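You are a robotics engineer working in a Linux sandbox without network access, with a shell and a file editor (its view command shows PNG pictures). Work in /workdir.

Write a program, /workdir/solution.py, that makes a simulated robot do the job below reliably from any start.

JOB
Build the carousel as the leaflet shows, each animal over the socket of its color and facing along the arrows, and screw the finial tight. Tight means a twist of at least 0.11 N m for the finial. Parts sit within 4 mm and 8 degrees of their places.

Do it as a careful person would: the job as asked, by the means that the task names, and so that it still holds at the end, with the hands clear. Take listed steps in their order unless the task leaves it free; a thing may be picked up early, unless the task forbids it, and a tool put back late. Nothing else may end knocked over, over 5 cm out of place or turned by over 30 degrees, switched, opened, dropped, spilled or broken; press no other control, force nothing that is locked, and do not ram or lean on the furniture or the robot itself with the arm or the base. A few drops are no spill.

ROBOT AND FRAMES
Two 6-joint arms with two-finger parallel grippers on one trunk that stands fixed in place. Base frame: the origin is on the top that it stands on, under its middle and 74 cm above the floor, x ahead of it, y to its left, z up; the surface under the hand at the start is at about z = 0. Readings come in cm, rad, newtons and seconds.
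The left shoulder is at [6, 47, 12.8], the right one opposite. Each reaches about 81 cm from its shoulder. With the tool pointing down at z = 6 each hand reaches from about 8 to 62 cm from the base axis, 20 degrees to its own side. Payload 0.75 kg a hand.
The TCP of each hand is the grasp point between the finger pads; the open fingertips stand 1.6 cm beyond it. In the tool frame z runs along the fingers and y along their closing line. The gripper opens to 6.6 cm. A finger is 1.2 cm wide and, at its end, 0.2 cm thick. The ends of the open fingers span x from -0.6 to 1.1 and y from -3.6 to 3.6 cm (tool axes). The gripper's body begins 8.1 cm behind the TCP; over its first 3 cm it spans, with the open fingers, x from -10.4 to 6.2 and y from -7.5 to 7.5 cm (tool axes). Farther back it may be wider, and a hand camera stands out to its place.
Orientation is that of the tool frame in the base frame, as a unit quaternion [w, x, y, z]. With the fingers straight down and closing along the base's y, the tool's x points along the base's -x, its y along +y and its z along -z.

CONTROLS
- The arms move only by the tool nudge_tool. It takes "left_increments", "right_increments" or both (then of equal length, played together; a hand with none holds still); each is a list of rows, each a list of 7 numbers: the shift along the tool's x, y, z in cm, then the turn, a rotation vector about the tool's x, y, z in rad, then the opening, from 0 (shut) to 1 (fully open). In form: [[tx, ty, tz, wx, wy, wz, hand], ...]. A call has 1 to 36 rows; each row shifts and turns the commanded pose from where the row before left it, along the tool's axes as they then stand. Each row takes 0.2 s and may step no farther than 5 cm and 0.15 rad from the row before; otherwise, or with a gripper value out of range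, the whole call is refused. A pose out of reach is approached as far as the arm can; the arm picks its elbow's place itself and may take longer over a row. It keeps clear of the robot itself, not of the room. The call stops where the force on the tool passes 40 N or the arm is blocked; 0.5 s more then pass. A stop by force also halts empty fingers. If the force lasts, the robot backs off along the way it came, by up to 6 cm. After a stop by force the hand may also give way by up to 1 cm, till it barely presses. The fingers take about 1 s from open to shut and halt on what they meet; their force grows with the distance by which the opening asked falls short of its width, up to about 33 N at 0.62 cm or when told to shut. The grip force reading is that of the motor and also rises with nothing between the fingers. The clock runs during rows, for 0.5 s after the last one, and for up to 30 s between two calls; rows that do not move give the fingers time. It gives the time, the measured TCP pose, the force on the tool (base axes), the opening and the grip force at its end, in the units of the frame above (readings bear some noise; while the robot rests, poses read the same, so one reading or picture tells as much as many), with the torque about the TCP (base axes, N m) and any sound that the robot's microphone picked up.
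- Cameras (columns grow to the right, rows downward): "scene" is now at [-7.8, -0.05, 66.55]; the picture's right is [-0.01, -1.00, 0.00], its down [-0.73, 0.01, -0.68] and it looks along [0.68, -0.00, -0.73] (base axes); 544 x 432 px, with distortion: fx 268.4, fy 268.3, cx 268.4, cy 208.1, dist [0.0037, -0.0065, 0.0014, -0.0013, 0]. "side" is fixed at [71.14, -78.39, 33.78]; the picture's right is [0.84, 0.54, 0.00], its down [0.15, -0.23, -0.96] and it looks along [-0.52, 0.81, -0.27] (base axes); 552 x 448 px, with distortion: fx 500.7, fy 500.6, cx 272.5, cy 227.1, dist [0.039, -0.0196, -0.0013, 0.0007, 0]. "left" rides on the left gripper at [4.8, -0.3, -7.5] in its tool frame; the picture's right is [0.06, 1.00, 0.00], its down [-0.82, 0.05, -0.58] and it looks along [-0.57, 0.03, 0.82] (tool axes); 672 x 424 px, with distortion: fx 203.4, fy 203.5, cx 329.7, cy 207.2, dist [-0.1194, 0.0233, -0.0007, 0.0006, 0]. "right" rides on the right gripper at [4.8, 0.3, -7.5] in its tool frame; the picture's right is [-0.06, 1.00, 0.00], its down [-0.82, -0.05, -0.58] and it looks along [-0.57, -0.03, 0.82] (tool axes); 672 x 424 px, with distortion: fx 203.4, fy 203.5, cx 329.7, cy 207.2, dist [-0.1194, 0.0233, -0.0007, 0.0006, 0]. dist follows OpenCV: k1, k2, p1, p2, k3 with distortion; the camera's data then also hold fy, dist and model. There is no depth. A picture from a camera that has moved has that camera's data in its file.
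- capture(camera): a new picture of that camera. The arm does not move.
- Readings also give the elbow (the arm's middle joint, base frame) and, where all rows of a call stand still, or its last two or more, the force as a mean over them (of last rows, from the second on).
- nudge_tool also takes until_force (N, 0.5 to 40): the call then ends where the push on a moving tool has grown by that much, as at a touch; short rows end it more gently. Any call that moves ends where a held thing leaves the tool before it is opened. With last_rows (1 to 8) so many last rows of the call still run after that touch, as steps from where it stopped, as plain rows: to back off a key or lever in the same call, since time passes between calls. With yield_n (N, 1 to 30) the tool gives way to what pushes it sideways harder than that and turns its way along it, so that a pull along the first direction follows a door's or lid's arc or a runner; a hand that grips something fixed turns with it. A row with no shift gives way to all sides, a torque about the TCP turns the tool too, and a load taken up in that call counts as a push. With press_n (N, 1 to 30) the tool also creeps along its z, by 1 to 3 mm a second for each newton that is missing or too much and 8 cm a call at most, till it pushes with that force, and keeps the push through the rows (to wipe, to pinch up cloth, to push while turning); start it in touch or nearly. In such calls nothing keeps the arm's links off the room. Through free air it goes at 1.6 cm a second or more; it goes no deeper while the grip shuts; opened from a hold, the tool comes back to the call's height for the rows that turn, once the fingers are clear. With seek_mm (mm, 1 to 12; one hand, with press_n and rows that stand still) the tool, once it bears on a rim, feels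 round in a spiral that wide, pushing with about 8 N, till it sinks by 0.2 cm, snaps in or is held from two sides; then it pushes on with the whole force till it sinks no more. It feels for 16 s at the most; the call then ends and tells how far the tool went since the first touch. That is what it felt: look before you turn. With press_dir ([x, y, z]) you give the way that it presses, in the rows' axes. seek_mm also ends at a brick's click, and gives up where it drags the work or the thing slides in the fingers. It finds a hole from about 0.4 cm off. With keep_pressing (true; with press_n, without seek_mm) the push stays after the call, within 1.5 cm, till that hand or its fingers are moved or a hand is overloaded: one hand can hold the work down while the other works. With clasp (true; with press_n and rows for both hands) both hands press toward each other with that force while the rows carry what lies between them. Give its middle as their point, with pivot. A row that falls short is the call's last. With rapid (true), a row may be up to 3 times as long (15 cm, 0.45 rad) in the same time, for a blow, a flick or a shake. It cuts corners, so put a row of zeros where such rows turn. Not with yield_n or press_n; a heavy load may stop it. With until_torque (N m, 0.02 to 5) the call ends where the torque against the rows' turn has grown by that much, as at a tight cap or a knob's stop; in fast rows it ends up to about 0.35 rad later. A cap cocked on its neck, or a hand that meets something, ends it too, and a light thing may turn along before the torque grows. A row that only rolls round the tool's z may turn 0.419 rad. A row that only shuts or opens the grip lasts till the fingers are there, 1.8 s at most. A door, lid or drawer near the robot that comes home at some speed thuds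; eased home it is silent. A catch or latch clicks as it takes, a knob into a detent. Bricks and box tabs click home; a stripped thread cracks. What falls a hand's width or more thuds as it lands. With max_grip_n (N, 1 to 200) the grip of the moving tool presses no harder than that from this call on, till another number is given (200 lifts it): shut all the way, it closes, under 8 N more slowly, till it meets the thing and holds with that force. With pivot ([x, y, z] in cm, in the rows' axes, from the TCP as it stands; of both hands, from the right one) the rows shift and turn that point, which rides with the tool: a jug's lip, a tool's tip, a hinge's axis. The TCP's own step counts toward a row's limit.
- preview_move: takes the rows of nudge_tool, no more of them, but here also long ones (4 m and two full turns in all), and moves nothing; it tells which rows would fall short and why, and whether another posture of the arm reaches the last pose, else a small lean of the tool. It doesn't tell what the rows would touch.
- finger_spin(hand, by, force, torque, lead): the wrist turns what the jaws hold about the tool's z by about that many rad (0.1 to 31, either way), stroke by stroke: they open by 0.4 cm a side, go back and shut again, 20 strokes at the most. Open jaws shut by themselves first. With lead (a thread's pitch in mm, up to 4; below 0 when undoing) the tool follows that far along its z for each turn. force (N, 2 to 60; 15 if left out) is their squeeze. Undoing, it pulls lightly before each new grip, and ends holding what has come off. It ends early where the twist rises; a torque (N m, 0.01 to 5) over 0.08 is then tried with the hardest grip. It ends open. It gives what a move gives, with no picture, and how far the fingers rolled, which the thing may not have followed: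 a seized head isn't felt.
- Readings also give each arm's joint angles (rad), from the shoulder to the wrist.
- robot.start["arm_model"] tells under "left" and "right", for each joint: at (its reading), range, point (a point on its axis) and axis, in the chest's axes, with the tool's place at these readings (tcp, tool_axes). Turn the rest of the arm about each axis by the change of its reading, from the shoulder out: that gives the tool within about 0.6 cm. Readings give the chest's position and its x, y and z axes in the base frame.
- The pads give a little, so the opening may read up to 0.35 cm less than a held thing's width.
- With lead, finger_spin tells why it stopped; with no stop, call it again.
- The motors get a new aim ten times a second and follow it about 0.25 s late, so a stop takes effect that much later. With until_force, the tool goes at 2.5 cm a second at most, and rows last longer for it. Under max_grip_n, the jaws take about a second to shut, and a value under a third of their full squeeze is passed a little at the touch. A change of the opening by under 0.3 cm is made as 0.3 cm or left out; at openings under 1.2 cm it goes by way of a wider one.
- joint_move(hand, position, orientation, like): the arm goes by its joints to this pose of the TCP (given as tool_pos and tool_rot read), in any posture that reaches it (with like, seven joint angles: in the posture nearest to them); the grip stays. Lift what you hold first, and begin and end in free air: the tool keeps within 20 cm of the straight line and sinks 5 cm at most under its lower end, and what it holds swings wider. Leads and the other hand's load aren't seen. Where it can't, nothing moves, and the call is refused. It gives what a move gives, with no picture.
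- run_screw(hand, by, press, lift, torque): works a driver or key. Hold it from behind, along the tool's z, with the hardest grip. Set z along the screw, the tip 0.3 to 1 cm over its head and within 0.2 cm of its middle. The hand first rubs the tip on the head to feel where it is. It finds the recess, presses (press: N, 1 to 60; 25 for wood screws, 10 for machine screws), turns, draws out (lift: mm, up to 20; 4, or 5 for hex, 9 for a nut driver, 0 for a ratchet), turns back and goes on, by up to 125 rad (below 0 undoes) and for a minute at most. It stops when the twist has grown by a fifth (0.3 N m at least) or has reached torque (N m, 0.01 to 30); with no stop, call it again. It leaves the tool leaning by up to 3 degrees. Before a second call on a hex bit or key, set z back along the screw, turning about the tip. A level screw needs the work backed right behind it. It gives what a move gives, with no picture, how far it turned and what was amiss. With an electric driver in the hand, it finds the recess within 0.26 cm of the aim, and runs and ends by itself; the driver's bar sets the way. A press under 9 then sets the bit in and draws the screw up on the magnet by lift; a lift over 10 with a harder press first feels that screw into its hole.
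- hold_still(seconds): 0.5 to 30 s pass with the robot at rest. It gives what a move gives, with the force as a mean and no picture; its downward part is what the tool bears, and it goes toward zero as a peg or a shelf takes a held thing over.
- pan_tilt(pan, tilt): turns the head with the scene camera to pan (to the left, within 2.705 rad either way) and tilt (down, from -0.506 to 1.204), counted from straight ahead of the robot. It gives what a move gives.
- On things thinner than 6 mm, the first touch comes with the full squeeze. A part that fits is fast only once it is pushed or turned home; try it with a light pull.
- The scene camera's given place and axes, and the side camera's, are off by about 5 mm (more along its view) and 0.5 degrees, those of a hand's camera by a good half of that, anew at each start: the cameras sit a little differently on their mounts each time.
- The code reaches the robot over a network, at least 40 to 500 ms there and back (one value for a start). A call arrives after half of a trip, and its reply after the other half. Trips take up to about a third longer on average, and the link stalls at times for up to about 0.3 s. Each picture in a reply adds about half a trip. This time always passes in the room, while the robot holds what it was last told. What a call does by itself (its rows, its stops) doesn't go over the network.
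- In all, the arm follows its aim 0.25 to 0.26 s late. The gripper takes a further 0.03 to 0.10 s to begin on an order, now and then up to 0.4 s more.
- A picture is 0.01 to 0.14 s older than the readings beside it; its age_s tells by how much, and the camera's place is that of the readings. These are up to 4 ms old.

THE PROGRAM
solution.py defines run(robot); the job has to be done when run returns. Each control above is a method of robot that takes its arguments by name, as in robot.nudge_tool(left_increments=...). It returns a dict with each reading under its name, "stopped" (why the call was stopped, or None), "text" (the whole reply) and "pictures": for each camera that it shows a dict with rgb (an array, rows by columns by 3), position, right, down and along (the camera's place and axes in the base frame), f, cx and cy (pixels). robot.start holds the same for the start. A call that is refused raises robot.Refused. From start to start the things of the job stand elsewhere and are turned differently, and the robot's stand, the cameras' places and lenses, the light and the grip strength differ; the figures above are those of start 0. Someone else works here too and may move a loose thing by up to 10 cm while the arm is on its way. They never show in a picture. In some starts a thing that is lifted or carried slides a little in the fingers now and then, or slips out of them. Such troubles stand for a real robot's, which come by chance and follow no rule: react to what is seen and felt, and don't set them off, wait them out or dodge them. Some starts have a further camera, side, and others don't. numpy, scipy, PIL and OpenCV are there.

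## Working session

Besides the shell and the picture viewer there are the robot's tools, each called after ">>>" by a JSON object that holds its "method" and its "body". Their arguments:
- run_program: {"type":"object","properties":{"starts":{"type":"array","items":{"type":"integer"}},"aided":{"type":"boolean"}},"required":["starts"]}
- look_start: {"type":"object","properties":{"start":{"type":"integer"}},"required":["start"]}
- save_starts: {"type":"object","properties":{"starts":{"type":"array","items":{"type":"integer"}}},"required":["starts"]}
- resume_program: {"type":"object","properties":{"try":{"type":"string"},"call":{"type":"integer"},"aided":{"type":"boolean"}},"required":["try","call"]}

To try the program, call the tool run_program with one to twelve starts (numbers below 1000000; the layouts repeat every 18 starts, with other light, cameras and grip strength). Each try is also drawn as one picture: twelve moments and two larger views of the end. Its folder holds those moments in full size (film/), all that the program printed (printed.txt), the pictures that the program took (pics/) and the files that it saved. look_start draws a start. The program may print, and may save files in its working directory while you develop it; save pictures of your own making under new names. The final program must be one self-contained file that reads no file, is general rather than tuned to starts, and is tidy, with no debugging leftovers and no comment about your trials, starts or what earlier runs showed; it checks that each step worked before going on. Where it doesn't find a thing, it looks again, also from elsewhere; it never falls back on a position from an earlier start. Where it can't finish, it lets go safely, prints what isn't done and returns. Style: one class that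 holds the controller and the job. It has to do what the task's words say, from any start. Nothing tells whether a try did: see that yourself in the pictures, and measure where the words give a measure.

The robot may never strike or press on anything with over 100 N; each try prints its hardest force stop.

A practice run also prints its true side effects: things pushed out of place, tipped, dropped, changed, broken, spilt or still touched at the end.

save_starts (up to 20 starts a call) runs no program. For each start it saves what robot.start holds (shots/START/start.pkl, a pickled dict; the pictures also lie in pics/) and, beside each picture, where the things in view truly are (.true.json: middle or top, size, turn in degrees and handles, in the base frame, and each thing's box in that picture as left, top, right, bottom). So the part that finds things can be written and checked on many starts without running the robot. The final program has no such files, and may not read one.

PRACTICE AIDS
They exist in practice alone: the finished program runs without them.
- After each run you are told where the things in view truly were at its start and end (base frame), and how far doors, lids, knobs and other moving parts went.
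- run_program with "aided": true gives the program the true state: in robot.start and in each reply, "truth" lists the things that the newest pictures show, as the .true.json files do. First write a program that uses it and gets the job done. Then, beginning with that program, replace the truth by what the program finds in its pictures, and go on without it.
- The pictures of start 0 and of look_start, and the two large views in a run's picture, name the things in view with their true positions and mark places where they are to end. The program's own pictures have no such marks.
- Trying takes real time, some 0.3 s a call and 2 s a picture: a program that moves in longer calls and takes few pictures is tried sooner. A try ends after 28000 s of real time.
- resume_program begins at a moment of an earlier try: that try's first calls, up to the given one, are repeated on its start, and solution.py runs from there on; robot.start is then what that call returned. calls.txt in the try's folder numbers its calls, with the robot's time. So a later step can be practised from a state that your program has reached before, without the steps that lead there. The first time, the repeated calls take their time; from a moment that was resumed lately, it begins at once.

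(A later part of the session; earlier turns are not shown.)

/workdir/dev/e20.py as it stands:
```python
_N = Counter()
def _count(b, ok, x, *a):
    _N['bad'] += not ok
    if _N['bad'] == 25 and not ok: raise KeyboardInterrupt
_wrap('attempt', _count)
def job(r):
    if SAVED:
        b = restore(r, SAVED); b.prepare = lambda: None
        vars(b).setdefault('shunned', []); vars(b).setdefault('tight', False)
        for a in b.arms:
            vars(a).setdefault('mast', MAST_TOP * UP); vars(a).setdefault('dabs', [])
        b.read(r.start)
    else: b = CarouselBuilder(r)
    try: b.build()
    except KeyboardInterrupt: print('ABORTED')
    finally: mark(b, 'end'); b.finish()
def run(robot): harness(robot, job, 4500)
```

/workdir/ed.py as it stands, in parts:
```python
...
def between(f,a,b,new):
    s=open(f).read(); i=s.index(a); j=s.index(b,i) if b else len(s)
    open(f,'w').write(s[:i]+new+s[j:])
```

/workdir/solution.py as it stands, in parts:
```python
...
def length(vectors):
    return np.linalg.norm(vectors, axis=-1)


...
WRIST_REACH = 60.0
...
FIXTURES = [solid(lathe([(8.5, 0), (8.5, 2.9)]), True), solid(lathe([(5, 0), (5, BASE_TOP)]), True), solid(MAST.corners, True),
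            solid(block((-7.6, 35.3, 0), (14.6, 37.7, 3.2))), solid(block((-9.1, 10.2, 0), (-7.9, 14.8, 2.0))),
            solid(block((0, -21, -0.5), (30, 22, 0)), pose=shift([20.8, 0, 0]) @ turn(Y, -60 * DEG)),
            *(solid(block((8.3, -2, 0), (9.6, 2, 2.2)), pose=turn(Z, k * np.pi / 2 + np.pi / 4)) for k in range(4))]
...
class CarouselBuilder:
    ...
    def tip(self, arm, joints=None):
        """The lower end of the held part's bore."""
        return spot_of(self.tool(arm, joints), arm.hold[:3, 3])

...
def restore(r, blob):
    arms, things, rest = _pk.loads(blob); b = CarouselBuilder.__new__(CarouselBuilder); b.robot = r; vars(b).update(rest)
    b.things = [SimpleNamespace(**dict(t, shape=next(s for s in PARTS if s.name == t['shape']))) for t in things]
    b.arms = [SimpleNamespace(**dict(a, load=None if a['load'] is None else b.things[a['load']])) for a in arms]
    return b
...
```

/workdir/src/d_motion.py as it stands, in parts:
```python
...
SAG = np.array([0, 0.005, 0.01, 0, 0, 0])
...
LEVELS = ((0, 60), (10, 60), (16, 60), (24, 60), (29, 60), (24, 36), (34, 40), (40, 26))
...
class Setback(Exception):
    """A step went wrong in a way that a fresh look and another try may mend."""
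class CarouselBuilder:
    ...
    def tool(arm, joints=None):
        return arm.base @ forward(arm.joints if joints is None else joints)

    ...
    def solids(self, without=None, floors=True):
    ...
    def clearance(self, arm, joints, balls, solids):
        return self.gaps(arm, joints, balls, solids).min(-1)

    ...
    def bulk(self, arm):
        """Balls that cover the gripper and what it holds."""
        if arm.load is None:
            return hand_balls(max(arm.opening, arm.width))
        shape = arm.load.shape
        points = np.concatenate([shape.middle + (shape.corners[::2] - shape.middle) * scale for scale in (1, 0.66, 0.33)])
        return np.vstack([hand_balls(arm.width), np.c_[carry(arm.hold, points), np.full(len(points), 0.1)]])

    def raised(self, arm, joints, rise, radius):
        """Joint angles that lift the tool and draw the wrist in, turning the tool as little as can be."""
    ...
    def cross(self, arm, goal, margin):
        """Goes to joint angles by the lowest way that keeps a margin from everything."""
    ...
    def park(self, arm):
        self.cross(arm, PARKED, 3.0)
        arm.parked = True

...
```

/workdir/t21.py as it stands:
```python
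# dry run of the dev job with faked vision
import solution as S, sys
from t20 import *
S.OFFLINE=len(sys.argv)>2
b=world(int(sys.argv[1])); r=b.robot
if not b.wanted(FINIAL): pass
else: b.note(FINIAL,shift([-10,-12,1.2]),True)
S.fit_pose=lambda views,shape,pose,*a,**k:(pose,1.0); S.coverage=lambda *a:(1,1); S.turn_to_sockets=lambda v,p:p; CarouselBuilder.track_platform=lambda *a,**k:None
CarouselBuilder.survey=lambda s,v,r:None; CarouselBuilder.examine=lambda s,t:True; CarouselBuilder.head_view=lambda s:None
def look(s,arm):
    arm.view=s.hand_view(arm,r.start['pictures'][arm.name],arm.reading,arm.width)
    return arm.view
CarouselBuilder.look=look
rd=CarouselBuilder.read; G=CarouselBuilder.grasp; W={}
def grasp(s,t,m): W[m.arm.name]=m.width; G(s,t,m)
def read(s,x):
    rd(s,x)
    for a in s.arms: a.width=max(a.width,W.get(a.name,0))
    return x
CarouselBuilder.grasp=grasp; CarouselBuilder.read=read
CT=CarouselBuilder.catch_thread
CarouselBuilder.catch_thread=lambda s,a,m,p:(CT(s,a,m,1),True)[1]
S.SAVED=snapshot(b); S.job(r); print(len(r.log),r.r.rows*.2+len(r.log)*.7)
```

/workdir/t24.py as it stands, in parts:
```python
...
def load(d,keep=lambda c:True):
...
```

```bash
cd /workdir && python3 - <<'E'
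from ed import *
between('src/d_motion.py','''    def cross(self, arm, goal, margin):''','''    def park(self, arm):''','''    def cross(self, arm, goal, margin):
        """Goes to joint angles by the lowest way that keeps a margin from everything.

        Toward either end, the margin shrinks for just those solids that are close to that end.
        """
        if arm.load is None and np.abs(arm.sag - SAG).max() > 0.025:
            arm.sag, arm.adrift = SAG, True
        balls, ends, groups = self.bulk(arm), np.array([arm.joints, goal]), [[]]
        for body in self.solids(arm.load):
            if self.clearance(arm, ends, balls, [body]).min() < margin + 0.25:
                groups.append([body])
            else:
                groups[0].append(body)
        gaps, tips = np.array([self.clearance(arm, ends, balls, group) for group in groups]), self.tool(arm, ends)[:, :3, 3]
        climbs = [[[self.raised(arm, end, max(0, level - tip[2]) * share, radius if share == 1 else WRIST_REACH)
                    for share in (0.25, 0.5, 0.75, 1) if level] for level, radius in LEVELS] for end, tip in zip(ends, tips)]
        least, way = np.inf, None
        for up, down in sorted(product(range(len(LEVELS)), repeat=2), key=lambda pair: (pair[0] != pair[1], sum(pair))):
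            corners = [ends[0], *climbs[0][up], *climbs[1][down][::-1], goal]
            path = np.concatenate([np.linspace(a, b, int(np.abs(b - a) @ [40, 40, 35, 12, 14, 8]) + 2)[1:]
                                   for a, b in zip(corners, corners[1:])])
            away = length(self.tool(arm, path)[:, None, :3, 3] - tips)
            needed = np.minimum(margin, (gaps[:, None] - 0.25 + 0.12 * away).min(2))
            room = np.array([self.clearance(arm, path, balls, group) for group in groups])
            risk = np.sum(np.maximum(0, needed - room) * np.exp(-2 * room))
            if risk < least and np.all(room.min(1) > np.minimum(0.3, gaps.min(1)) - 0.3):
                least, way = risk, path
            if least < 0.01:
                break
        if way is None:
            raise Setback(f"the {arm.name} arm has no clear way")
        self.glide(arm, way, speed=3.0 if arm.load else 4.0)

''')
E
python3 build.py dev/e20.py
cat > t78.py <<'E'
import glob,pickle,time,numpy as np,solution as S,sys
from solution import *
S.OFFLINE=True
P=__import__('builtins').print
def test(c):
        b=restore(None,c['state']); arm=next(a for a in b.arms if a.name==c['arm']); res={}
        def glide(arm,path,**k):
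            L=sys._getframe(1).f_locals; res.update(r='risk %.2f min %.2f mast %.2f n %d G %d %s'%(L['least'],b.clearance(arm,path,L['balls'],b.solids(arm.load)).min(),b.clearance(arm,path,L['balls'],[FIXTURES[2]]).min(),len(path),len(L['groups']),(L['up'],L['down'])))
        b.glide=glide; t=time.time()
        try: b.cross(arm,c['goal'],c['margin']); r=res['r']
        except Setback as e: r='SETBACK'
        if c['best'][1]<0.8 or 'SET' in r: P(c['run'],c['call'],c['by'],arm.load and arm.load.shape.name,'gaps',c['gaps'],'old %.2f %.2f'%c['best'],'new',r,'%.1fs'%(time.time()-t))
M=pickle.load(open('runs/034_start63/marks.pkl','rb'))
test(dict(state=M[603],arm='right',goal=np.array([1.2,0.14,1.65,-0.25,1.1,-2.35]),margin=1.5,best=(0,0),run='34',call=603,by='',gaps=0))
for f in sorted(glob.glob('runs/03[23]*/cases.pkl')):
    for c in pickle.load(open(f,'rb'))[0]: test(c)
E
python3 t78.py
```

```text
34 603  short bead gaps 0 old 0.00 0.00 new risk 0.02 min -0.46 mast 1.07 n 148 G 6 (7, 6) 3.4s
032_start38 648 grasp None gaps [0.54 3.71] old -0.87 0.49 new risk 0.21 min 0.53 mast 1.29 n 179 G 2 (7, 6) 0.8s
032_start39 531 grasp None gaps [ 2.99 -0.45] old -0.26 -0.82 new risk 0.00 min -0.47 mast 4.80 n 120 G 3 (3, 0) 0.1s
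032_start39 535 grasp None gaps [0.92 0.58] old -0.38 0.12 new risk 0.07 min 0.58 mast 4.80 n 145 G 3 (7, 6) 0.4s
032_start45 702 grasp None gaps [1.15 0.74] old -0.67 0.74 new risk 0.11 min 0.74 mast 1.25 n 194 G 6 (7, 6) 1.4s
032_start47 653 views_of None gaps [1.03 0.56] old -0.21 0.52 new risk 0.19 min 0.52 mast 1.92 n 87 G 7 (7, 6) 1.2s
032_start51 867 views_of None gaps [2.06 1.83] old -1.49 0.51 new risk 0.01 min 1.83 mast 1.86 n 53 G 4 (0, 4) 0.2s
033_start57 528 grasp None gaps [ 3.02 -0.89] old -0.15 -1.17 new risk 0.00 min -0.94 mast 4.80 n 124 G 3 (3, 0) 0.1s
033_start57 532 grasp None gaps [0.37 0.11] old -0.44 -0.41 new risk 0.21 min 0.11 mast 4.80 n 145 G 3 (7, 6) 0.4s
033_start60 690 insert snail gaps [1.34 0.65] old -1.13 -0.55 new risk 0.00 min 0.65 mast 0.65 n 171 G 3 (0, 5) 0.5s
033_start64 583 grasp None gaps [1.69 0.7 ] old -1.07 0.33 new risk 0.01 min 0.70 mast 2.46 n 139 G 7 (5, 0) 0.6s
033_start64 595 put long bead gaps [0.24 4.8 ] old -0.68 -0.10 new risk 0.00 min 0.53 mast 4.80 n 82 G 3 (0, 3) 0.3s
033_start67 675 put whale gaps [2.84 4.8 ] old -1.51 0.49 new risk 3.99 min 0.75 mast 4.80 n 189 G 1 (7, 6) 0.9s
033_start69 113 travel None gaps [0.69 4.8 ] old -0.19 0.61 new risk 0.04 min 0.61 mast 0.61 n 187 G 3 (7, 6) 0.6s
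033_start69 447 views_of None gaps [0.71 3.36] old -0.01 0.77 new risk 0.00 min 0.76 mast 1.13 n 82 G 3 (2, 4) 0.2s
033_start70 91 views_of None gaps [0.84 4.8 ] old -0.07 0.78 new risk 0.03 min 0.78 mast 0.78 n 71 G 2 (7, 6) 0.3s
033_start70 579 insert duck gaps [1.53 1.71] old -1.87 -0.37 new risk 0.00 min 1.67 mast 1.67 n 83 G 3 (0, 4) 0.3s
```

```bash
cd /workdir && (time timeout 550 python3 t21.py 0) 2>&1 | tail -8; rm -rf src_035; cp -r src src_035
```

```text
Setback: the finial is not tight on the ring
Setback: the finial is not tight on the ring
Not done: screwing the finial tight
2135 3691.5

real	0m31.674s
user	0m36.482s
sys	0m0.859s
```

>>> {"method": "run_program", "body": {"starts": [72,74,76,77,78,80,81,83,85,86,87,89], "aided": true}}

```text
start 72: the program ran to its end; ended at 536 s after 341 calls; force stops 0; side effects: none; picture: runs/035_start72/film.png
truly, at the start (base frame, cm): brass washer middle [26.0, 17.0, 2.2], turned -90.0 degrees; carousel platform middle [43.5, 26.5, 2.7], turned -70.0 degrees; column drum middle [51.8, 1.9, 3.0], turned 95.0 degrees; column drum middle [49.9, -2.6, 3.0], turned 5.0 degrees; striped canopy middle [40.7, -16.7, 3.3], turned 7.0 degrees; crown ring middle [54.5, -30.6, 1.2], turned 152.0 degrees; carousel pole middle [29.0, 41.0, 5.8], turned -90.0 degrees; short bead middle [24.3, -23.7, 1.8], turned -170.0 degrees; wooden duck middle [32.6, -35.2, 3.1], turned -50.0 degrees; carousel pole middle [35.0, 41.0, 5.8], turned -90.0 degrees; long bead middle [21.1, -7.0, 1.4], turned 125.0 degrees; wooden whale middle [29.5, 30.0, 2.8], turned 101.0 degrees; carousel pole middle [41.0, 41.0, 5.8], turned -90.0 degrees; short bead middle [46.8, -36.1, 1.8], turned -2.0 degrees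; wooden rabbit middle [24.6, 39.3, 3.2], turned 97.0 degrees; carousel pole middle [47.0, 41.0, 5.8], turned -90.0 degrees
truly, at the end (base frame, cm): brass washer middle [34.5, 4.2, 3.6], turned 171.0 degrees; carousel platform middle [34.5, 4.2, 5.3], turned -3.0 degrees; column drum middle [34.5, 4.2, 8.6], turned 79.0 degrees; column drum middle [34.5, 4.2, 12.2], turned 6.0 degrees; striped canopy middle [40.7, -16.7, 3.3], turned 7.0 degrees; crown ring middle [54.6, -30.6, 1.2], turned 153.0 degrees; carousel pole middle [54.2, 0.5, 0.4], turned -3.0 degrees; short bead middle [24.3, -23.7, 1.8], turned -170.0 degrees; wooden duck middle [32.6, -35.3, 3.1], turned -50.0 degrees; carousel pole middle [35.0, 41.0, 5.8], turned -90.0 degrees; long bead middle [21.1, -7.0, 1.4], turned 125.0 degrees; wooden whale middle [29.5, 30.0, 2.8], turned 101.0 degrees; carousel pole middle [41.0, 41.0, 5.8], turned -90.0 degrees; short bead middle [46.8, -36.1, 1.8], turned -2.0 degrees; wooden rabbit middle [24.6, 39.3, 3.2], turned 97.0 degrees; carousel pole middle [47.0, 41.0, 5.8], turned -90.0 degrees
Setback: the platform is no longer where it was
Setback: the left arm stopped: stopped in row 5 (left hand): the held thing left the tool; the commanded pose is now the measured one
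Setback: the pole does not show in its place
Setback: no way to take the pole to its place
Setback: no way to take the pole to its place
Setback: no way to take the pole to its place
Setback: no way to take the pole to its place
Setback: no way to take the pole to its place
Setback: no way to take the pole to its place
Setback: no way to take the pole to its place
Setback: no way to take the pole to its place
Setback: no way to take the pole to its place
Setback: no way to take the pole to its place
Setback: no way to take the pole to its place
Setback: no way to take the pole to its place
Setback: no way to take the pole to its place
Setback: no way to take the pole to its place
Setback: no way to take the pole to its place
Setback: no way to take the pole to its place
Setback: no way to take the pole to its place
Setback: no way to take the pole to its place
Not done: the pole at the blue socket
Not done: the pole at the pink socket
Not done: the pole at the green socket
Not done: the pole at the yellow socket
Not done: the short bead at the yellow socket
Not done: the short bead at the pink socket
Not done: the long bead at the green socket
Not done: the long bead at the blue socket
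Not done: the rabbit at the pink socket
Not done: the duck at the yellow socket
Not done: the snail at the green socket
Not done: the whale at the blue socket
Not done: the canopy
Not done: the crown ring
Not done: the finial
Not done: screwing the finial tight
calls 341 clock 536.4 cpu 59

start 74: the program ran to its end; ended at 1660 s after 1019 calls; force stops 0; side effects: none; picture: runs/035_start74/film.png
truly, at the start (base frame, cm): brass washer middle [26.0, 17.0, 2.2], turned -90.0 degrees; carousel platform middle [43.5, 26.5, 2.7], turned -70.0 degrees; column drum middle [46.3, 11.8, 3.0], turned -66.0 degrees; column drum middle [51.0, 5.9, 3.0], turned -54.0 degrees; striped canopy middle [43.5, -17.5, 3.3], turned -90.0 degrees; crown ring middle [47.2, -39.2, 0.6], turned -114.0 degrees; carousel pole middle [29.0, 41.0, 5.8], turned -90.0 degrees; short bead middle [26.3, -18.8, 1.8], turned 93.0 degrees; wooden duck middle [18.3, -21.3, 0.8], turned 93.0 degrees; carousel pole middle [35.0, 41.0, 5.8], turned -90.0 degrees; long bead middle [29.3, -36.1, 2.6], turned -19.0 degrees; wooden whale middle [30.1, 18.7, 2.8], turned 93.0 degrees; carousel pole middle [41.0, 41.0, 5.8], turned -90.0 degrees; short bead middle [54.6, -38.8, 0.6], turned -92.0 degrees; wooden rabbit middle [17.1, 29.8, 2.0], turned -64.0 degrees; carousel pole middle [47.0, 41.0, 5.8], turned -90.0 degrees
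truly, at the end (base frame, cm): brass washer middle [34.4, 4.6, 3.6], turned 143.0 degrees; carousel platform middle [34.4, 4.7, 5.3], turned -115.0 degrees; column drum middle [34.4, 4.7, 8.6], turned -33.0 degrees; column drum middle [34.4, 4.7, 12.2], turned -33.0 degrees; striped canopy middle [34.5, 4.7, 16.1], turned -157.0 degrees; crown ring middle [34.5, 4.7, 18.8], turned -133.0 degrees; carousel pole middle [32.1, -0.5, 9.2], turned 159.0 degrees; short bead middle [29.2, 7.1, 6.6], turned -37.0 degrees; wooden duck middle [29.2, 6.9, 9.1], turned -114.0 degrees; carousel pole middle [39.7, 2.2, 9.2], turned -112.0 degrees; long bead middle [36.9, 9.9, 7.4], turned -141.0 degrees; wooden whale middle [32.1, -0.5, 10.4], turned -24.0 degrees; carousel pole middle [36.9, 9.9, 9.2], turned -145.0 degrees; short bead middle [39.7, 2.3, 6.6], turned -88.0 degrees; wooden rabbit middle [39.7, 2.1, 9.2], turned 66.0 degrees; carousel pole middle [29.2, 7.1, 9.2], turned 174.0 degrees
Setback: the pole does not go in
Setback: the duck is no longer where it was
The carousel is built, and the finial is tight.
calls 1019 clock 1660.5 cpu 62

start 76: the program ran to its end; ended at 2093 s after 1067 calls; force stops 0; side effects: none; picture: runs/035_start76/film.png
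truly, at the start (base frame, cm): brass washer middle [26.0, 17.0, 2.2], turned -90.0 degrees; carousel platform middle [43.5, 26.5, 2.7], turned -70.0 degrees; column drum middle [51.5, 1.5, 3.0], turned 163.0 degrees; column drum middle [49.2, 9.0, 3.0], turned -90.0 degrees; striped canopy middle [43.5, -17.5, 3.3], turned -90.0 degrees; crown ring middle [42.8, -32.8, 1.8], turned 177.0 degrees; carousel pole middle [29.0, 41.0, 5.8], turned -90.0 degrees; short bead middle [18.0, -9.4, 0.6], turned 19.0 degrees; wooden duck middle [30.7, -28.0, 3.1], turned 24.0 degrees; carousel pole middle [35.0, 41.0, 5.8], turned -90.0 degrees; long bead middle [26.2, -20.3, 2.6], turned 179.0 degrees; wooden whale middle [18.0, 14.6, 1.6], turned -119.0 degrees; carousel pole middle [41.0, 41.0, 5.8], turned -90.0 degrees; short bead middle [37.7, -29.3, 1.8], turned 21.0 degrees; wooden rabbit middle [26.3, 50.2, 0.8], turned -177.0 degrees; carousel pole middle [47.0, 41.0, 5.8], turned -90.0 degrees
truly, at the end (base frame, cm): brass washer middle [34.5, 4.7, 3.6], turned 171.0 degrees; carousel platform middle [34.5, 4.8, 5.3], turned -172.0 degrees; column drum middle [34.5, 4.8, 8.6], turned -142.0 degrees; column drum middle [34.5, 4.8, 12.2], turned -46.0 degrees; striped canopy middle [34.5, 4.8, 16.1], turned -138.0 degrees; crown ring middle [34.5, 4.8, 18.8], turned -93.0 degrees; carousel pole middle [28.7, 4.1, 9.2], turned 102.0 degrees; short bead middle [33.7, 10.6, 6.6], turned 40.0 degrees; wooden duck middle [33.7, 10.6, 9.1], turned -174.0 degrees; carousel pole middle [35.2, -0.9, 9.2], turned -135.0 degrees; long bead middle [28.7, 4.1, 7.4], turned 87.0 degrees; wooden whale middle [28.8, 4.0, 10.4], turned -83.0 degrees; carousel pole middle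 [40.2, 5.6, 9.2], turned -102.0 degrees; short bead middle [35.2, -0.9, 6.6], turned -54.0 degrees; wooden rabbit middle [35.2, -1.0, 9.2], turned 7.0 degrees; carousel pole middle [33.7, 10.5, 9.2], turned -126.0 degrees
Setback: the rabbit is no longer where it was
Setback: the rabbit does not show in its place
 straighten rabbit 743 [1.2 -1.0 2.3 -0.0 -0.0 -4.9]
The carousel is built, and the finial is tight.
calls 1067 clock 2092.3 cpu 70

start 77: the program ran to its end; ended at 2546 s after 1272 calls; force stops 0; side effects: none; picture: runs/035_start77/film.png
truly, at the start (base frame, cm): brass washer middle [26.0, 17.0, 2.2], turned -90.0 degrees; carousel platform middle [43.5, 26.5, 2.7], turned -70.0 degrees; column drum middle [50.4, 3.4, 3.0], turned -112.0 degrees; column drum middle [51.1, 9.3, 3.0], turned -76.0 degrees; striped canopy middle [43.5, -17.5, 3.3], turned -90.0 degrees; crown ring middle [54.3, -34.6, 1.2], turned 71.0 degrees; carousel pole middle [29.0, 41.0, 5.8], turned -90.0 degrees; short bead middle [19.2, -25.9, 0.6], turned -157.0 degrees; wooden duck middle [30.9, -40.0, 0.8], turned -31.0 degrees; carousel pole middle [35.0, 41.0, 5.8], turned -90.0 degrees; long bead middle [23.8, -10.5, 2.6], turned -63.0 degrees; wooden whale middle [16.3, -7.2, 1.6], turned -32.0 degrees; carousel pole middle [41.0, 41.0, 5.8], turned -90.0 degrees; short bead middle [39.2, -36.1, 1.8], turned -85.0 degrees; wooden rabbit middle [19.7, 41.1, 2.0], turned -14.0 degrees; carousel pole middle [47.0, 41.0, 5.8], turned -90.0 degrees
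truly, at the end (base frame, cm): brass washer middle [34.5, 4.6, 3.6], turned 155.0 degrees; carousel platform middle [34.5, 4.6, 5.3], turned 141.0 degrees; column drum middle [34.5, 4.6, 8.6], turned -93.0 degrees; column drum middle [34.5, 4.6, 12.2], turned -63.0 degrees; striped canopy middle [34.5, 4.6, 16.1], turned -114.0 degrees; crown ring middle [34.5, 4.6, 18.8], turned 133.0 degrees; carousel pole middle [30.0, 8.3, 9.2], turned 146.0 degrees; short bead middle [38.2, 9.1, 6.6], turned -78.0 degrees; wooden duck middle [38.3, 9.2, 9.1], turned 140.0 degrees; carousel pole middle [30.8, 0.2, 9.2], turned -29.0 degrees; long bead middle [30.0, 8.3, 7.4], turned -45.0 degrees; wooden whale middle [30.0, 8.4, 10.4], turned -130.0 degrees; carousel pole middle [39.0, 1.0, 9.2], turned -150.0 degrees; short bead middle [30.8, 0.2, 6.6], turned -100.0 degrees; wooden rabbit middle [30.9, 0.2, 9.2], turned -38.0 degrees; carousel pole middle [38.2, 9.1, 9.2], turned 166.0 degrees
Setback: the pole does not go in
Setback: the pole does not show in its place
Setback: the pole does not show in its place
Setback: the short bead does not go in
The carousel is built, and the finial is tight.
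calls 1272 clock 2546.2 cpu 77

start 78: the program ran to its end; ended at 2237 s after 1193 calls; force stops 0; side effects: none; picture: runs/035_start78/film.png
truly, at the start (base frame, cm): brass washer middle [26.0, 12.0, 2.2], turned -90.0 degrees; carousel platform middle [43.5, 21.5, 2.7], turned -70.0 degrees; column drum middle [49.1, 5.4, 3.0], turned -13.0 degrees; column drum middle [48.5, -0.6, 3.0], turned 0.0 degrees; striped canopy middle [43.5, -22.5, 3.3], turned -90.0 degrees; crown ring middle [36.8, -43.3, 1.3], turned 20.0 degrees; carousel pole middle [29.0, 36.0, 5.8], turned -90.0 degrees; short bead middle [30.6, -31.3, 1.8], turned -4.0 degrees; wooden duck middle [20.0, -12.2, 0.8], turned -64.0 degrees; carousel pole middle [35.0, 36.0, 5.8], turned -90.0 degrees; long bead middle [20.4, -31.9, 1.4], turned 81.0 degrees; wooden whale middle [26.9, 43.9, 0.8], turned -21.0 degrees; carousel pole middle [41.0, 36.0, 5.8], turned -90.0 degrees; wooden rabbit middle [17.9, 13.0, 2.0], turned 12.0 degrees; carousel pole middle [47.0, 36.0, 5.8], turned -90.0 degrees; long bead middle [36.4, -34.1, 2.6], turned 109.0 degrees
truly, at the end (base frame, cm): brass washer middle [34.4, -0.7, 3.6], turned -16.0 degrees; carousel platform middle [34.4, -0.7, 5.3], turned 170.0 degrees; column drum middle [34.4, -0.7, 8.6], turned 25.0 degrees; column drum middle [34.4, -0.7, 12.2], turned 41.0 degrees; striped canopy middle [34.4, -0.7, 16.1], turned -159.0 degrees; crown ring middle [34.4, -0.7, 18.8], turned 136.0 degrees; carousel pole middle [28.7, 0.4, 9.2], turned -103.0 degrees; short bead middle [35.4, 5.0, 6.6], turned 49.0 degrees; wooden duck middle [35.5, 5.1, 9.1], turned 170.0 degrees; carousel pole middle [33.5, -6.4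, 9.2], turned -20.0 degrees; long bead middle [28.7, 0.3, 7.4], turned -99.0 degrees; wooden whale middle [28.7, 0.4, 10.4], turned -101.0 degrees; carousel pole middle [40.1, -1.6, 9.2], turned -117.0 degrees; short bead middle [33.5, -6.4, 6.6], turned 56.0 degrees; wooden rabbit middle [33.5, -6.4, 9.2], turned -10.0 degrees; carousel pole middle [35.5, 5.0, 9.2], turned -166.0 degrees
Setback: the pole does not go in
Setback: the pole does not go in
Setback: the pole does not go in
Setback: the long bead does not go in
Setback: the long bead does not go in
Setback: the canopy does not go in
Setback: the crown ring does not go in
The carousel is built, and the finial is tight.
calls 1193 clock 2237.3 cpu 60

start 80: the program ran to its end; ended at 2052 s after 1181 calls; force stops 0; side effects: none; picture: runs/035_start80/film.png
truly, at the start (base frame, cm): brass washer middle [26.0, 17.0, 2.2], turned -90.0 degrees; carousel platform middle [43.5, 26.5, 2.7], turned -70.0 degrees; column drum middle [47.5, -1.1, 3.0], turned -5.0 degrees; column drum middle [50.7, 10.7, 3.0], turned -44.0 degrees; striped canopy middle [43.5, -17.5, 3.3], turned -90.0 degrees; crown ring middle [54.8, -37.2, 1.3], turned 81.0 degrees; carousel pole middle [29.0, 41.0, 5.8], turned -90.0 degrees; short bead middle [10.0, -32.4, 0.6], turned 122.0 degrees; wooden duck middle [19.1, -5.9, 1.9], turned 144.0 degrees; carousel pole middle [35.0, 41.0, 5.8], turned -90.0 degrees; long bead middle [26.5, -37.4, 2.6], turned 41.0 degrees; wooden whale middle [19.8, 32.8, 1.6], turned 6.0 degrees; carousel pole middle [41.0, 41.0, 5.8], turned -90.0 degrees; short bead middle [35.6, -36.4, 1.8], turned 141.0 degrees; wooden rabbit middle [27.8, 29.4, 3.2], turned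 -101.0 degrees; carousel pole middle [47.0, 41.0, 5.8], turned -90.0 degrees
truly, at the end (base frame, cm): brass washer middle [34.4, 4.7, 3.6], turned 171.0 degrees; carousel platform middle [34.5, 4.7, 5.3], turned 175.0 degrees; column drum middle [34.5, 4.7, 8.6], turned 19.0 degrees; column drum middle [34.5, 4.7, 12.2], turned -16.0 degrees; striped canopy middle [34.6, 4.7, 16.1], turned -139.0 degrees; crown ring middle [34.6, 4.7, 18.8], turned -116.0 degrees; carousel pole middle [28.8, 5.2, 9.2], turned -19.0 degrees; short bead middle [35.1, 10.4, 6.6], turned -150.0 degrees; wooden duck middle [35.0, 10.5, 9.1], turned 178.0 degrees; carousel pole middle [34.1, -1.1, 9.2], turned 9.0 degrees; long bead middle [28.8, 5.1, 7.4], turned 137.0 degrees; wooden whale middle [28.8, 5.1, 10.4], turned -93.0 degrees; carousel pole middle [40.2, 4.3, 9.2], turned 129.0 degrees; short bead middle [34.1, -1.1, 6.6], turned 95.0 degrees; wooden rabbit middle [34.0, -1.1, 9.2], turned -5.0 degrees; carousel pole middle [35.0, 10.4, 9.2], turned -128.0 degrees
Setback: the pole does not go in
Setback: the short bead does not go in
Setback: the long bead does not go in
Setback: the snail does not go in
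The carousel is built, and the finial is tight.
calls 1181 clock 2052.0 cpu 52

start 81: the program ran to its end; ended at 2969 s after 1775 calls; force stops 0; side effects: none; picture: runs/035_start81/film.png
truly, at the start (base frame, cm): brass washer middle [21.0, 12.0, 2.2], turned -90.0 degrees; carousel platform middle [38.5, 21.5, 2.7], turned -70.0 degrees; column drum middle [46.9, -7.2, 3.0], turned 162.0 degrees; column drum middle [44.1, 5.4, 3.0], turned -90.0 degrees; striped canopy middle [38.5, -22.5, 3.3], turned -90.0 degrees; crown ring middle [46.4, -40.3, 1.8], turned 48.0 degrees; carousel pole middle [24.0, 36.0, 5.8], turned -90.0 degrees; short bead middle [15.1, -9.9, 0.6], turned -91.0 degrees; wooden duck middle [28.6, -38.3, 3.1], turned -117.0 degrees; carousel pole middle [30.0, 36.0, 5.8], turned -90.0 degrees; long bead middle [17.7, -5.7, 2.6], turned -118.0 degrees; wooden whale middle [15.2, 1.8, 1.6], turned -52.0 degrees; carousel pole middle [36.0, 36.0, 5.8], turned -90.0 degrees; short bead middle [40.9, -33.9, 1.8], turned 91.0 degrees; wooden rabbit middle [21.7, 32.0, 3.2], turned 16.0 degrees; carousel pole middle [42.0, 36.0, 5.8], turned -90.0 degrees
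truly, at the end (base frame, cm): brass washer middle [29.4, -0.6, 3.6], turned -36.0 degrees; carousel platform middle [29.4, -0.7, 5.3], turned 162.0 degrees; column drum middle [29.4, -0.7, 8.6], turned 142.0 degrees; column drum middle [29.4, -0.6, 12.2], turned -67.0 degrees; striped canopy middle [29.4, -0.7, 16.1], turned 24.0 degrees; crown ring middle [29.4, -0.7, 18.8], turned -162.0 degrees; carousel pole middle [24.0, 1.1, 9.2], turned -16.0 degrees; short bead middle [31.2, 4.7, 6.6], turned 126.0 degrees; wooden duck middle [31.2, 4.7, 9.1], turned 161.0 degrees; carousel pole middle [27.6, -6.3, 9.2], turned 54.0 degrees; long bead middle [34.9, -2.5, 7.4], turned -42.0 degrees; wooden whale middle [24.0, 1.0, 10.4], turned -109.0 degrees; carousel pole middle [34.9, -2.5, 9.2], turned -107.0 degrees; short bead middle [27.6, -6.2, 6.6], turned 48.0 degrees; wooden rabbit middle [27.6, -6.3, 9.2], turned -20.0 degrees; carousel pole middle [31.2, 4.8, 9.2], turned -40.0 degrees
Setback: the left arm stopped: short of its goal
Setback: the teal drum does not go in
Setback: the short bead does not go in
Setback: the short bead does not show in its place
Setback: the short bead is no longer where it was
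Setback: the short bead does not go in
Setback: the short bead does not go in
Setback: the pole does not show in its place
Setback: the pole does not go in
Setback: the pole does not go in
Setback: the pole does not go in
Setback: the pole does not go in
Setback: the canopy does not go in
Setback: the canopy does not go in
Setback: the canopy does not go in
Setback: the canopy does not go in
Setback: the canopy does not go in
The carousel is built, and the finial is tight.
calls 1775 clock 2968.7 cpu 89

start 83: the program ran to its end; ended at 2180 s after 1250 calls; force stops 0; side effects: none; picture: runs/035_start83/film.png
truly, at the start (base frame, cm): brass washer middle [21.0, 12.0, 2.2], turned -90.0 degrees; carousel platform middle [38.5, 21.5, 2.7], turned -70.0 degrees; column drum middle [44.5, -9.1, 3.0], turned -27.0 degrees; column drum middle [46.9, 6.6, 3.0], turned 167.0 degrees; striped canopy middle [38.5, -22.5, 3.3], turned -90.0 degrees; crown ring middle [47.5, -38.6, 1.8], turned 35.0 degrees; carousel pole middle [24.0, 36.0, 5.8], turned -90.0 degrees; short bead middle [11.2, -16.2, 0.6], turned -178.0 degrees; wooden duck middle [25.6, -27.1, 3.1], turned 8.0 degrees; carousel pole middle [30.0, 36.0, 5.8], turned -90.0 degrees; long bead middle [23.5, -33.1, 2.6], turned -134.0 degrees; wooden whale middle [15.7, -0.2, 1.6], turned -100.0 degrees; carousel pole middle [36.0, 36.0, 5.8], turned -90.0 degrees; short bead middle [34.1, -34.7, 1.8], turned 26.0 degrees; wooden rabbit middle [11.2, 9.6, 2.0], turned 112.0 degrees; carousel pole middle [42.0, 36.0, 5.8], turned -90.0 degrees
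truly, at the end (base frame, cm): brass washer middle [29.4, -0.5, 3.6], turned -30.0 degrees; carousel platform middle [29.5, -0.4, 5.3], turned 178.0 degrees; column drum middle [29.5, -0.4, 8.6], turned 15.0 degrees; column drum middle [29.4, -0.4, 12.2], turned 167.0 degrees; striped canopy middle [29.4, -0.4, 16.1], turned -111.0 degrees; crown ring middle [29.4, -0.4, 18.8], turned 15.0 degrees; carousel pole middle [23.7, -0.2, 9.2], turned -3.0 degrees; short bead middle [29.2, -6.2, 6.6], turned 12.0 degrees; wooden duck middle [29.7, 5.4, 9.1], turned -178.0 degrees; carousel pole middle [29.3, -6.2, 9.2], turned 8.0 degrees; long bead middle [23.7, -0.3, 7.4], turned 34.0 degrees; wooden whale middle [23.6, -0.3, 10.4], turned -93.0 degrees; carousel pole middle [35.3, -0.6, 9.2], turned -100.0 degrees; short bead middle [29.8, 5.4, 6.6], turned -71.0 degrees; wooden rabbit middle [29.2, -6.2, 9.2], turned -7.0 degrees; carousel pole middle [29.7, 5.4, 9.2], turned -37.0 degrees
Setback: the left arm stopped: stopped in row 5 (left hand): the held thing left the tool; the commanded pose is now the measured one
Setback: the short bead does not go in
Setback: the short bead does not go in
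Setback: the long bead does not go in
Setback: the duck does not go in
The carousel is built, and the finial is tight.
calls 1250 clock 2180.2 cpu 58

start 85: the program ran to its end; ended at 1833 s after 1109 calls; force stops 0; side effects: none; picture: runs/035_start85/film.png
truly, at the start (base frame, cm): brass washer middle [21.0, 12.0, 2.2], turned -90.0 degrees; carousel platform middle [38.5, 21.5, 2.7], turned -70.0 degrees; column drum middle [44.3, -8.8, 3.0], turned -67.0 degrees; column drum middle [45.8, 7.5, 3.0], turned 31.0 degrees; striped canopy middle [36.4, -21.3, 3.3], turned -88.0 degrees; crown ring middle [46.9, -39.7, 1.8], turned -59.0 degrees; carousel pole middle [24.0, 36.0, 5.8], turned -90.0 degrees; short bead middle [18.5, -16.2, 1.8], turned 165.0 degrees; wooden duck middle [28.7, -41.8, 3.1], turned -88.0 degrees; carousel pole middle [30.0, 36.0, 5.8], turned -90.0 degrees; long bead middle [23.9, -40.3, 2.6], turned -27.0 degrees; wooden whale middle [12.7, 4.2, 0.8], turned -104.0 degrees; carousel pole middle [36.0, 36.0, 5.8], turned -90.0 degrees; short bead middle [30.4, -34.7, 1.8], turned 2.0 degrees; wooden rabbit middle [22.3, 20.4, 3.2], turned -65.0 degrees; carousel pole middle [42.0, 36.0, 5.8], turned -90.0 degrees
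truly, at the end (base frame, cm): brass washer middle [29.5, -0.5, 3.6], turned -127.0 degrees; carousel platform middle [29.5, -0.5, 5.3], turned -54.0 degrees; column drum middle [29.5, -0.5, 8.6], turned -123.0 degrees; column drum middle [29.5, -0.5, 12.2], turned -33.0 degrees; striped canopy middle [29.6, -0.6, 16.1], turned -30.0 degrees; crown ring middle [29.6, -0.5, 18.8], turned -117.0 degrees; carousel pole middle [32.9, -5.2, 9.2], turned -108.0 degrees; short bead middle [24.8, -3.9, 6.6], turned 150.0 degrees; wooden duck middle [24.9, -4.0, 9.1], turned -54.0 degrees; carousel pole middle [34.2, 2.9, 9.2], turned -53.0 degrees; long bead middle [26.1, 4.2, 7.4], turned 94.0 degrees; wooden whale middle [32.9, -5.3, 10.4], turned 40.0 degrees; carousel pole middle [26.1, 4.2, 9.2], turned -79.0 degrees; short bead middle [34.2, 2.9, 6.6], turned 29.0 degrees; wooden rabbit middle [34.2, 2.9, 9.2], turned 123.0 degrees; carousel pole middle [24.8, -3.9, 9.2], turned -69.0 degrees
Setback: the teal drum does not go in
Setback: the pole does not go in
Setback: the crown ring does not go in
The carousel is built, and the finial is tight.
calls 1109 clock 1833.0 cpu 64

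start 86: the program ran to its end; ended at 1888 s after 1203 calls; force stops 0; side effects: none; picture: runs/035_start86/film.png
truly, at the start (base frame, cm): brass washer middle [26.0, 17.0, 2.2], turned -90.0 degrees; carousel platform middle [43.5, 26.5, 2.7], turned -70.0 degrees; column drum middle [51.7, 10.4, 3.0], turned 164.0 degrees; column drum middle [49.3, 5.2, 3.0], turned 105.0 degrees; striped canopy middle [43.5, -17.5, 3.3], turned -90.0 degrees; crown ring middle [46.1, -38.3, 1.3], turned 94.0 degrees; carousel pole middle [29.0, 41.0, 5.8], turned -90.0 degrees; short bead middle [17.2, -21.2, 0.6], turned 140.0 degrees; wooden duck middle [25.2, -25.9, 3.1], turned -80.0 degrees; carousel pole middle [35.0, 41.0, 5.8], turned -90.0 degrees; long bead middle [16.5, -7.5, 1.4], turned -74.0 degrees; wooden whale middle [23.5, 21.8, 2.8], turned 175.0 degrees; carousel pole middle [41.0, 41.0, 5.8], turned -90.0 degrees; short bead middle [58.2, -29.3, 0.6], turned 62.0 degrees; wooden rabbit middle [19.7, 41.7, 0.8], turned -115.0 degrees; carousel pole middle [47.0, 41.0, 5.8], turned -90.0 degrees
truly, at the end (base frame, cm): brass washer middle [34.5, 4.6, 3.6], turned 165.0 degrees; carousel platform middle [34.5, 4.6, 5.3], turned 174.0 degrees; column drum middle [34.5, 4.6, 8.6], turned 166.0 degrees; column drum middle [34.5, 4.7, 12.2], turned 95.0 degrees; striped canopy middle [34.5, 4.6, 16.1], turned -141.0 degrees; crown ring middle [34.5, 4.6, 18.8], turned -73.0 degrees; carousel pole middle [28.7, 5.3, 9.2], turned -110.0 degrees; short bead middle [35.1, 10.4, 6.6], turned 153.0 degrees; wooden duck middle [35.1, 10.3, 9.1], turned 174.0 degrees; carousel pole middle [33.8, -1.1, 9.2], turned -146.0 degrees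; long bead middle [28.8, 5.3, 7.4], turned -62.0 degrees; wooden whale middle [28.6, 5.3, 10.4], turned -96.0 degrees; carousel pole middle [40.2, 4.1, 9.2], turned 128.0 degrees; short bead middle [33.9, -1.0, 6.6], turned 89.0 degrees; wooden rabbit middle [33.9, -1.0, 9.2], turned -8.0 degrees; carousel pole middle [35.1, 10.4, 9.2], turned -51.0 degrees
Setback: the pole does not go in
Setback: the pole does not go in
Setback: the pole does not go in
Setback: the left arm stopped: stopped in row 22 (left hand): the held thing left the tool; the commanded pose is now the measured one
The carousel is built, and the finial is tight.
calls 1203 clock 1888.5 cpu 81

start 87: the program ran to its end; ended at 1616 s after 1042 calls; force stops 0; side effects: none; picture: runs/035_start87/film.png
truly, at the start (base frame, cm): brass washer middle [26.0, 17.0, 2.2], turned -90.0 degrees; carousel platform middle [43.5, 26.5, 2.7], turned -70.0 degrees; column drum middle [50.2, -5.4, 3.0], turned 39.0 degrees; column drum middle [46.7, 11.2, 3.0], turned -128.0 degrees; striped canopy middle [43.5, -17.5, 3.3], turned -90.0 degrees; crown ring middle [36.5, -38.8, 1.3], turned -1.0 degrees; carousel pole middle [29.0, 41.0, 5.8], turned -90.0 degrees; short bead middle [15.5, -35.2, 0.6], turned -24.0 degrees; wooden duck middle [29.2, -30.0, 3.1], turned 144.0 degrees; carousel pole middle [35.0, 41.0, 5.8], turned -90.0 degrees; long bead middle [22.8, -25.9, 2.6], turned -101.0 degrees; wooden whale middle [20.1, 7.0, 0.8], turned 93.0 degrees; carousel pole middle [41.0, 41.0, 5.8], turned -90.0 degrees; short bead middle [36.3, -29.9, 1.8], turned 165.0 degrees; wooden rabbit middle [25.0, 23.8, 3.2], turned -130.0 degrees; carousel pole middle [47.0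, 41.0, 5.8], turned -90.0 degrees
truly, at the end (base frame, cm): brass washer middle [34.5, 4.6, 3.6], turned 154.0 degrees; carousel platform middle [34.5, 4.7, 5.3], turned 177.0 degrees; column drum middle [34.5, 4.6, 8.6], turned 65.0 degrees; column drum middle [34.5, 4.6, 12.2], turned -70.0 degrees; striped canopy middle [34.5, 4.6, 16.1], turned -37.0 degrees; crown ring middle [34.5, 4.6, 18.8], turned -160.0 degrees; carousel pole middle [28.7, 4.9, 9.2], turned 176.0 degrees; short bead middle [34.8, 10.4, 6.6], turned 87.0 degrees; wooden duck middle [34.8, 10.5, 9.1], turned 177.0 degrees; carousel pole middle [34.2, -1.1, 9.2], turned 15.0 degrees; long bead middle [28.6, 5.0, 7.4], turned -27.0 degrees; wooden whale middle [28.7, 5.0, 10.4], turned -92.0 degrees; carousel pole middle [40.3, 4.4, 9.2], turned -106.0 degrees; short bead middle [34.2, -1.1, 6.6], turned -106.0 degrees; wooden rabbit middle [34.2, -1.1, 9.2], turned -3.0 degrees; carousel pole middle [34.9, 10.5, 9.2], turned 122.0 degrees
The carousel is built, and the finial is tight.
calls 1042 clock 1615.8 cpu 57

start 89: the program ran to its end; ended at 1935 s after 1154 calls; force stops 0; side effects: none; picture: runs/035_start89/film.png
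truly, at the start (base frame, cm): brass washer middle [26.0, 17.0, 2.2], turned -90.0 degrees; carousel platform middle [43.5, 26.5, 2.7], turned -70.0 degrees; column drum middle [51.0, -3.0, 3.0], turned 44.0 degrees; column drum middle [46.0, 6.0, 3.0], turned 9.0 degrees; striped canopy middle [43.5, -17.5, 3.3], turned -90.0 degrees; crown ring middle [51.7, -34.5, 1.8], turned 127.0 degrees; carousel pole middle [29.0, 41.0, 5.8], turned -90.0 degrees; short bead middle [22.6, -29.0, 1.8], turned -9.0 degrees; wooden duck middle [20.4, -38.2, 1.9], turned 139.0 degrees; carousel pole middle [35.0, 41.0, 5.8], turned -90.0 degrees; long bead middle [16.6, -30.7, 1.4], turned -174.0 degrees; wooden whale middle [35.1, 44.5, 2.8], turned -14.0 degrees; carousel pole middle [41.0, 41.0, 5.8], turned -90.0 degrees; short bead middle [35.3, -31.4, 1.8], turned -110.0 degrees; wooden rabbit middle [24.6, 30.9, 3.2], turned 133.0 degrees; carousel pole middle [47.0, 41.0, 5.8], turned -90.0 degrees
truly, at the end (base frame, cm): brass washer middle [34.5, 4.6, 3.6], turned 164.0 degrees; carousel platform middle [34.5, 4.6, 5.3], turned 172.0 degrees; column drum middle [34.5, 4.6, 8.6], turned 100.0 degrees; column drum middle [34.5, 4.6, 12.2], turned 73.0 degrees; striped canopy middle [34.5, 4.5, 16.1], turned -38.0 degrees; crown ring middle [34.5, 4.5, 18.8], turned -164.0 degrees; carousel pole middle [28.8, 5.4, 9.2], turned -68.0 degrees; short bead middle [35.4, 10.3, 6.6], turned 40.0 degrees; wooden duck middle [35.3, 10.2, 9.1], turned 171.0 degrees; carousel pole middle [33.6, -1.2, 9.2], turned -2.0 degrees; long bead middle [40.2, 3.7, 7.4], turned -19.0 degrees; wooden whale middle [28.8, 5.4, 10.4], turned -99.0 degrees; carousel pole middle [40.3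, 3.7, 9.2], turned -111.0 degrees; short bead middle [33.7, -1.2, 6.6], turned -161.0 degrees; wooden rabbit middle [33.5, -1.1, 9.2], turned -9.0 degrees; carousel pole middle [35.3, 10.3, 9.2], turned 113.0 degrees
Setback: the pole does not show in its place
Setback: the short bead does not go in
Setback: the snail does not go in
Setback: the snail does not go in
The carousel is built, and the finial is tight.
calls 1154 clock 1934.6 cpu 66
```

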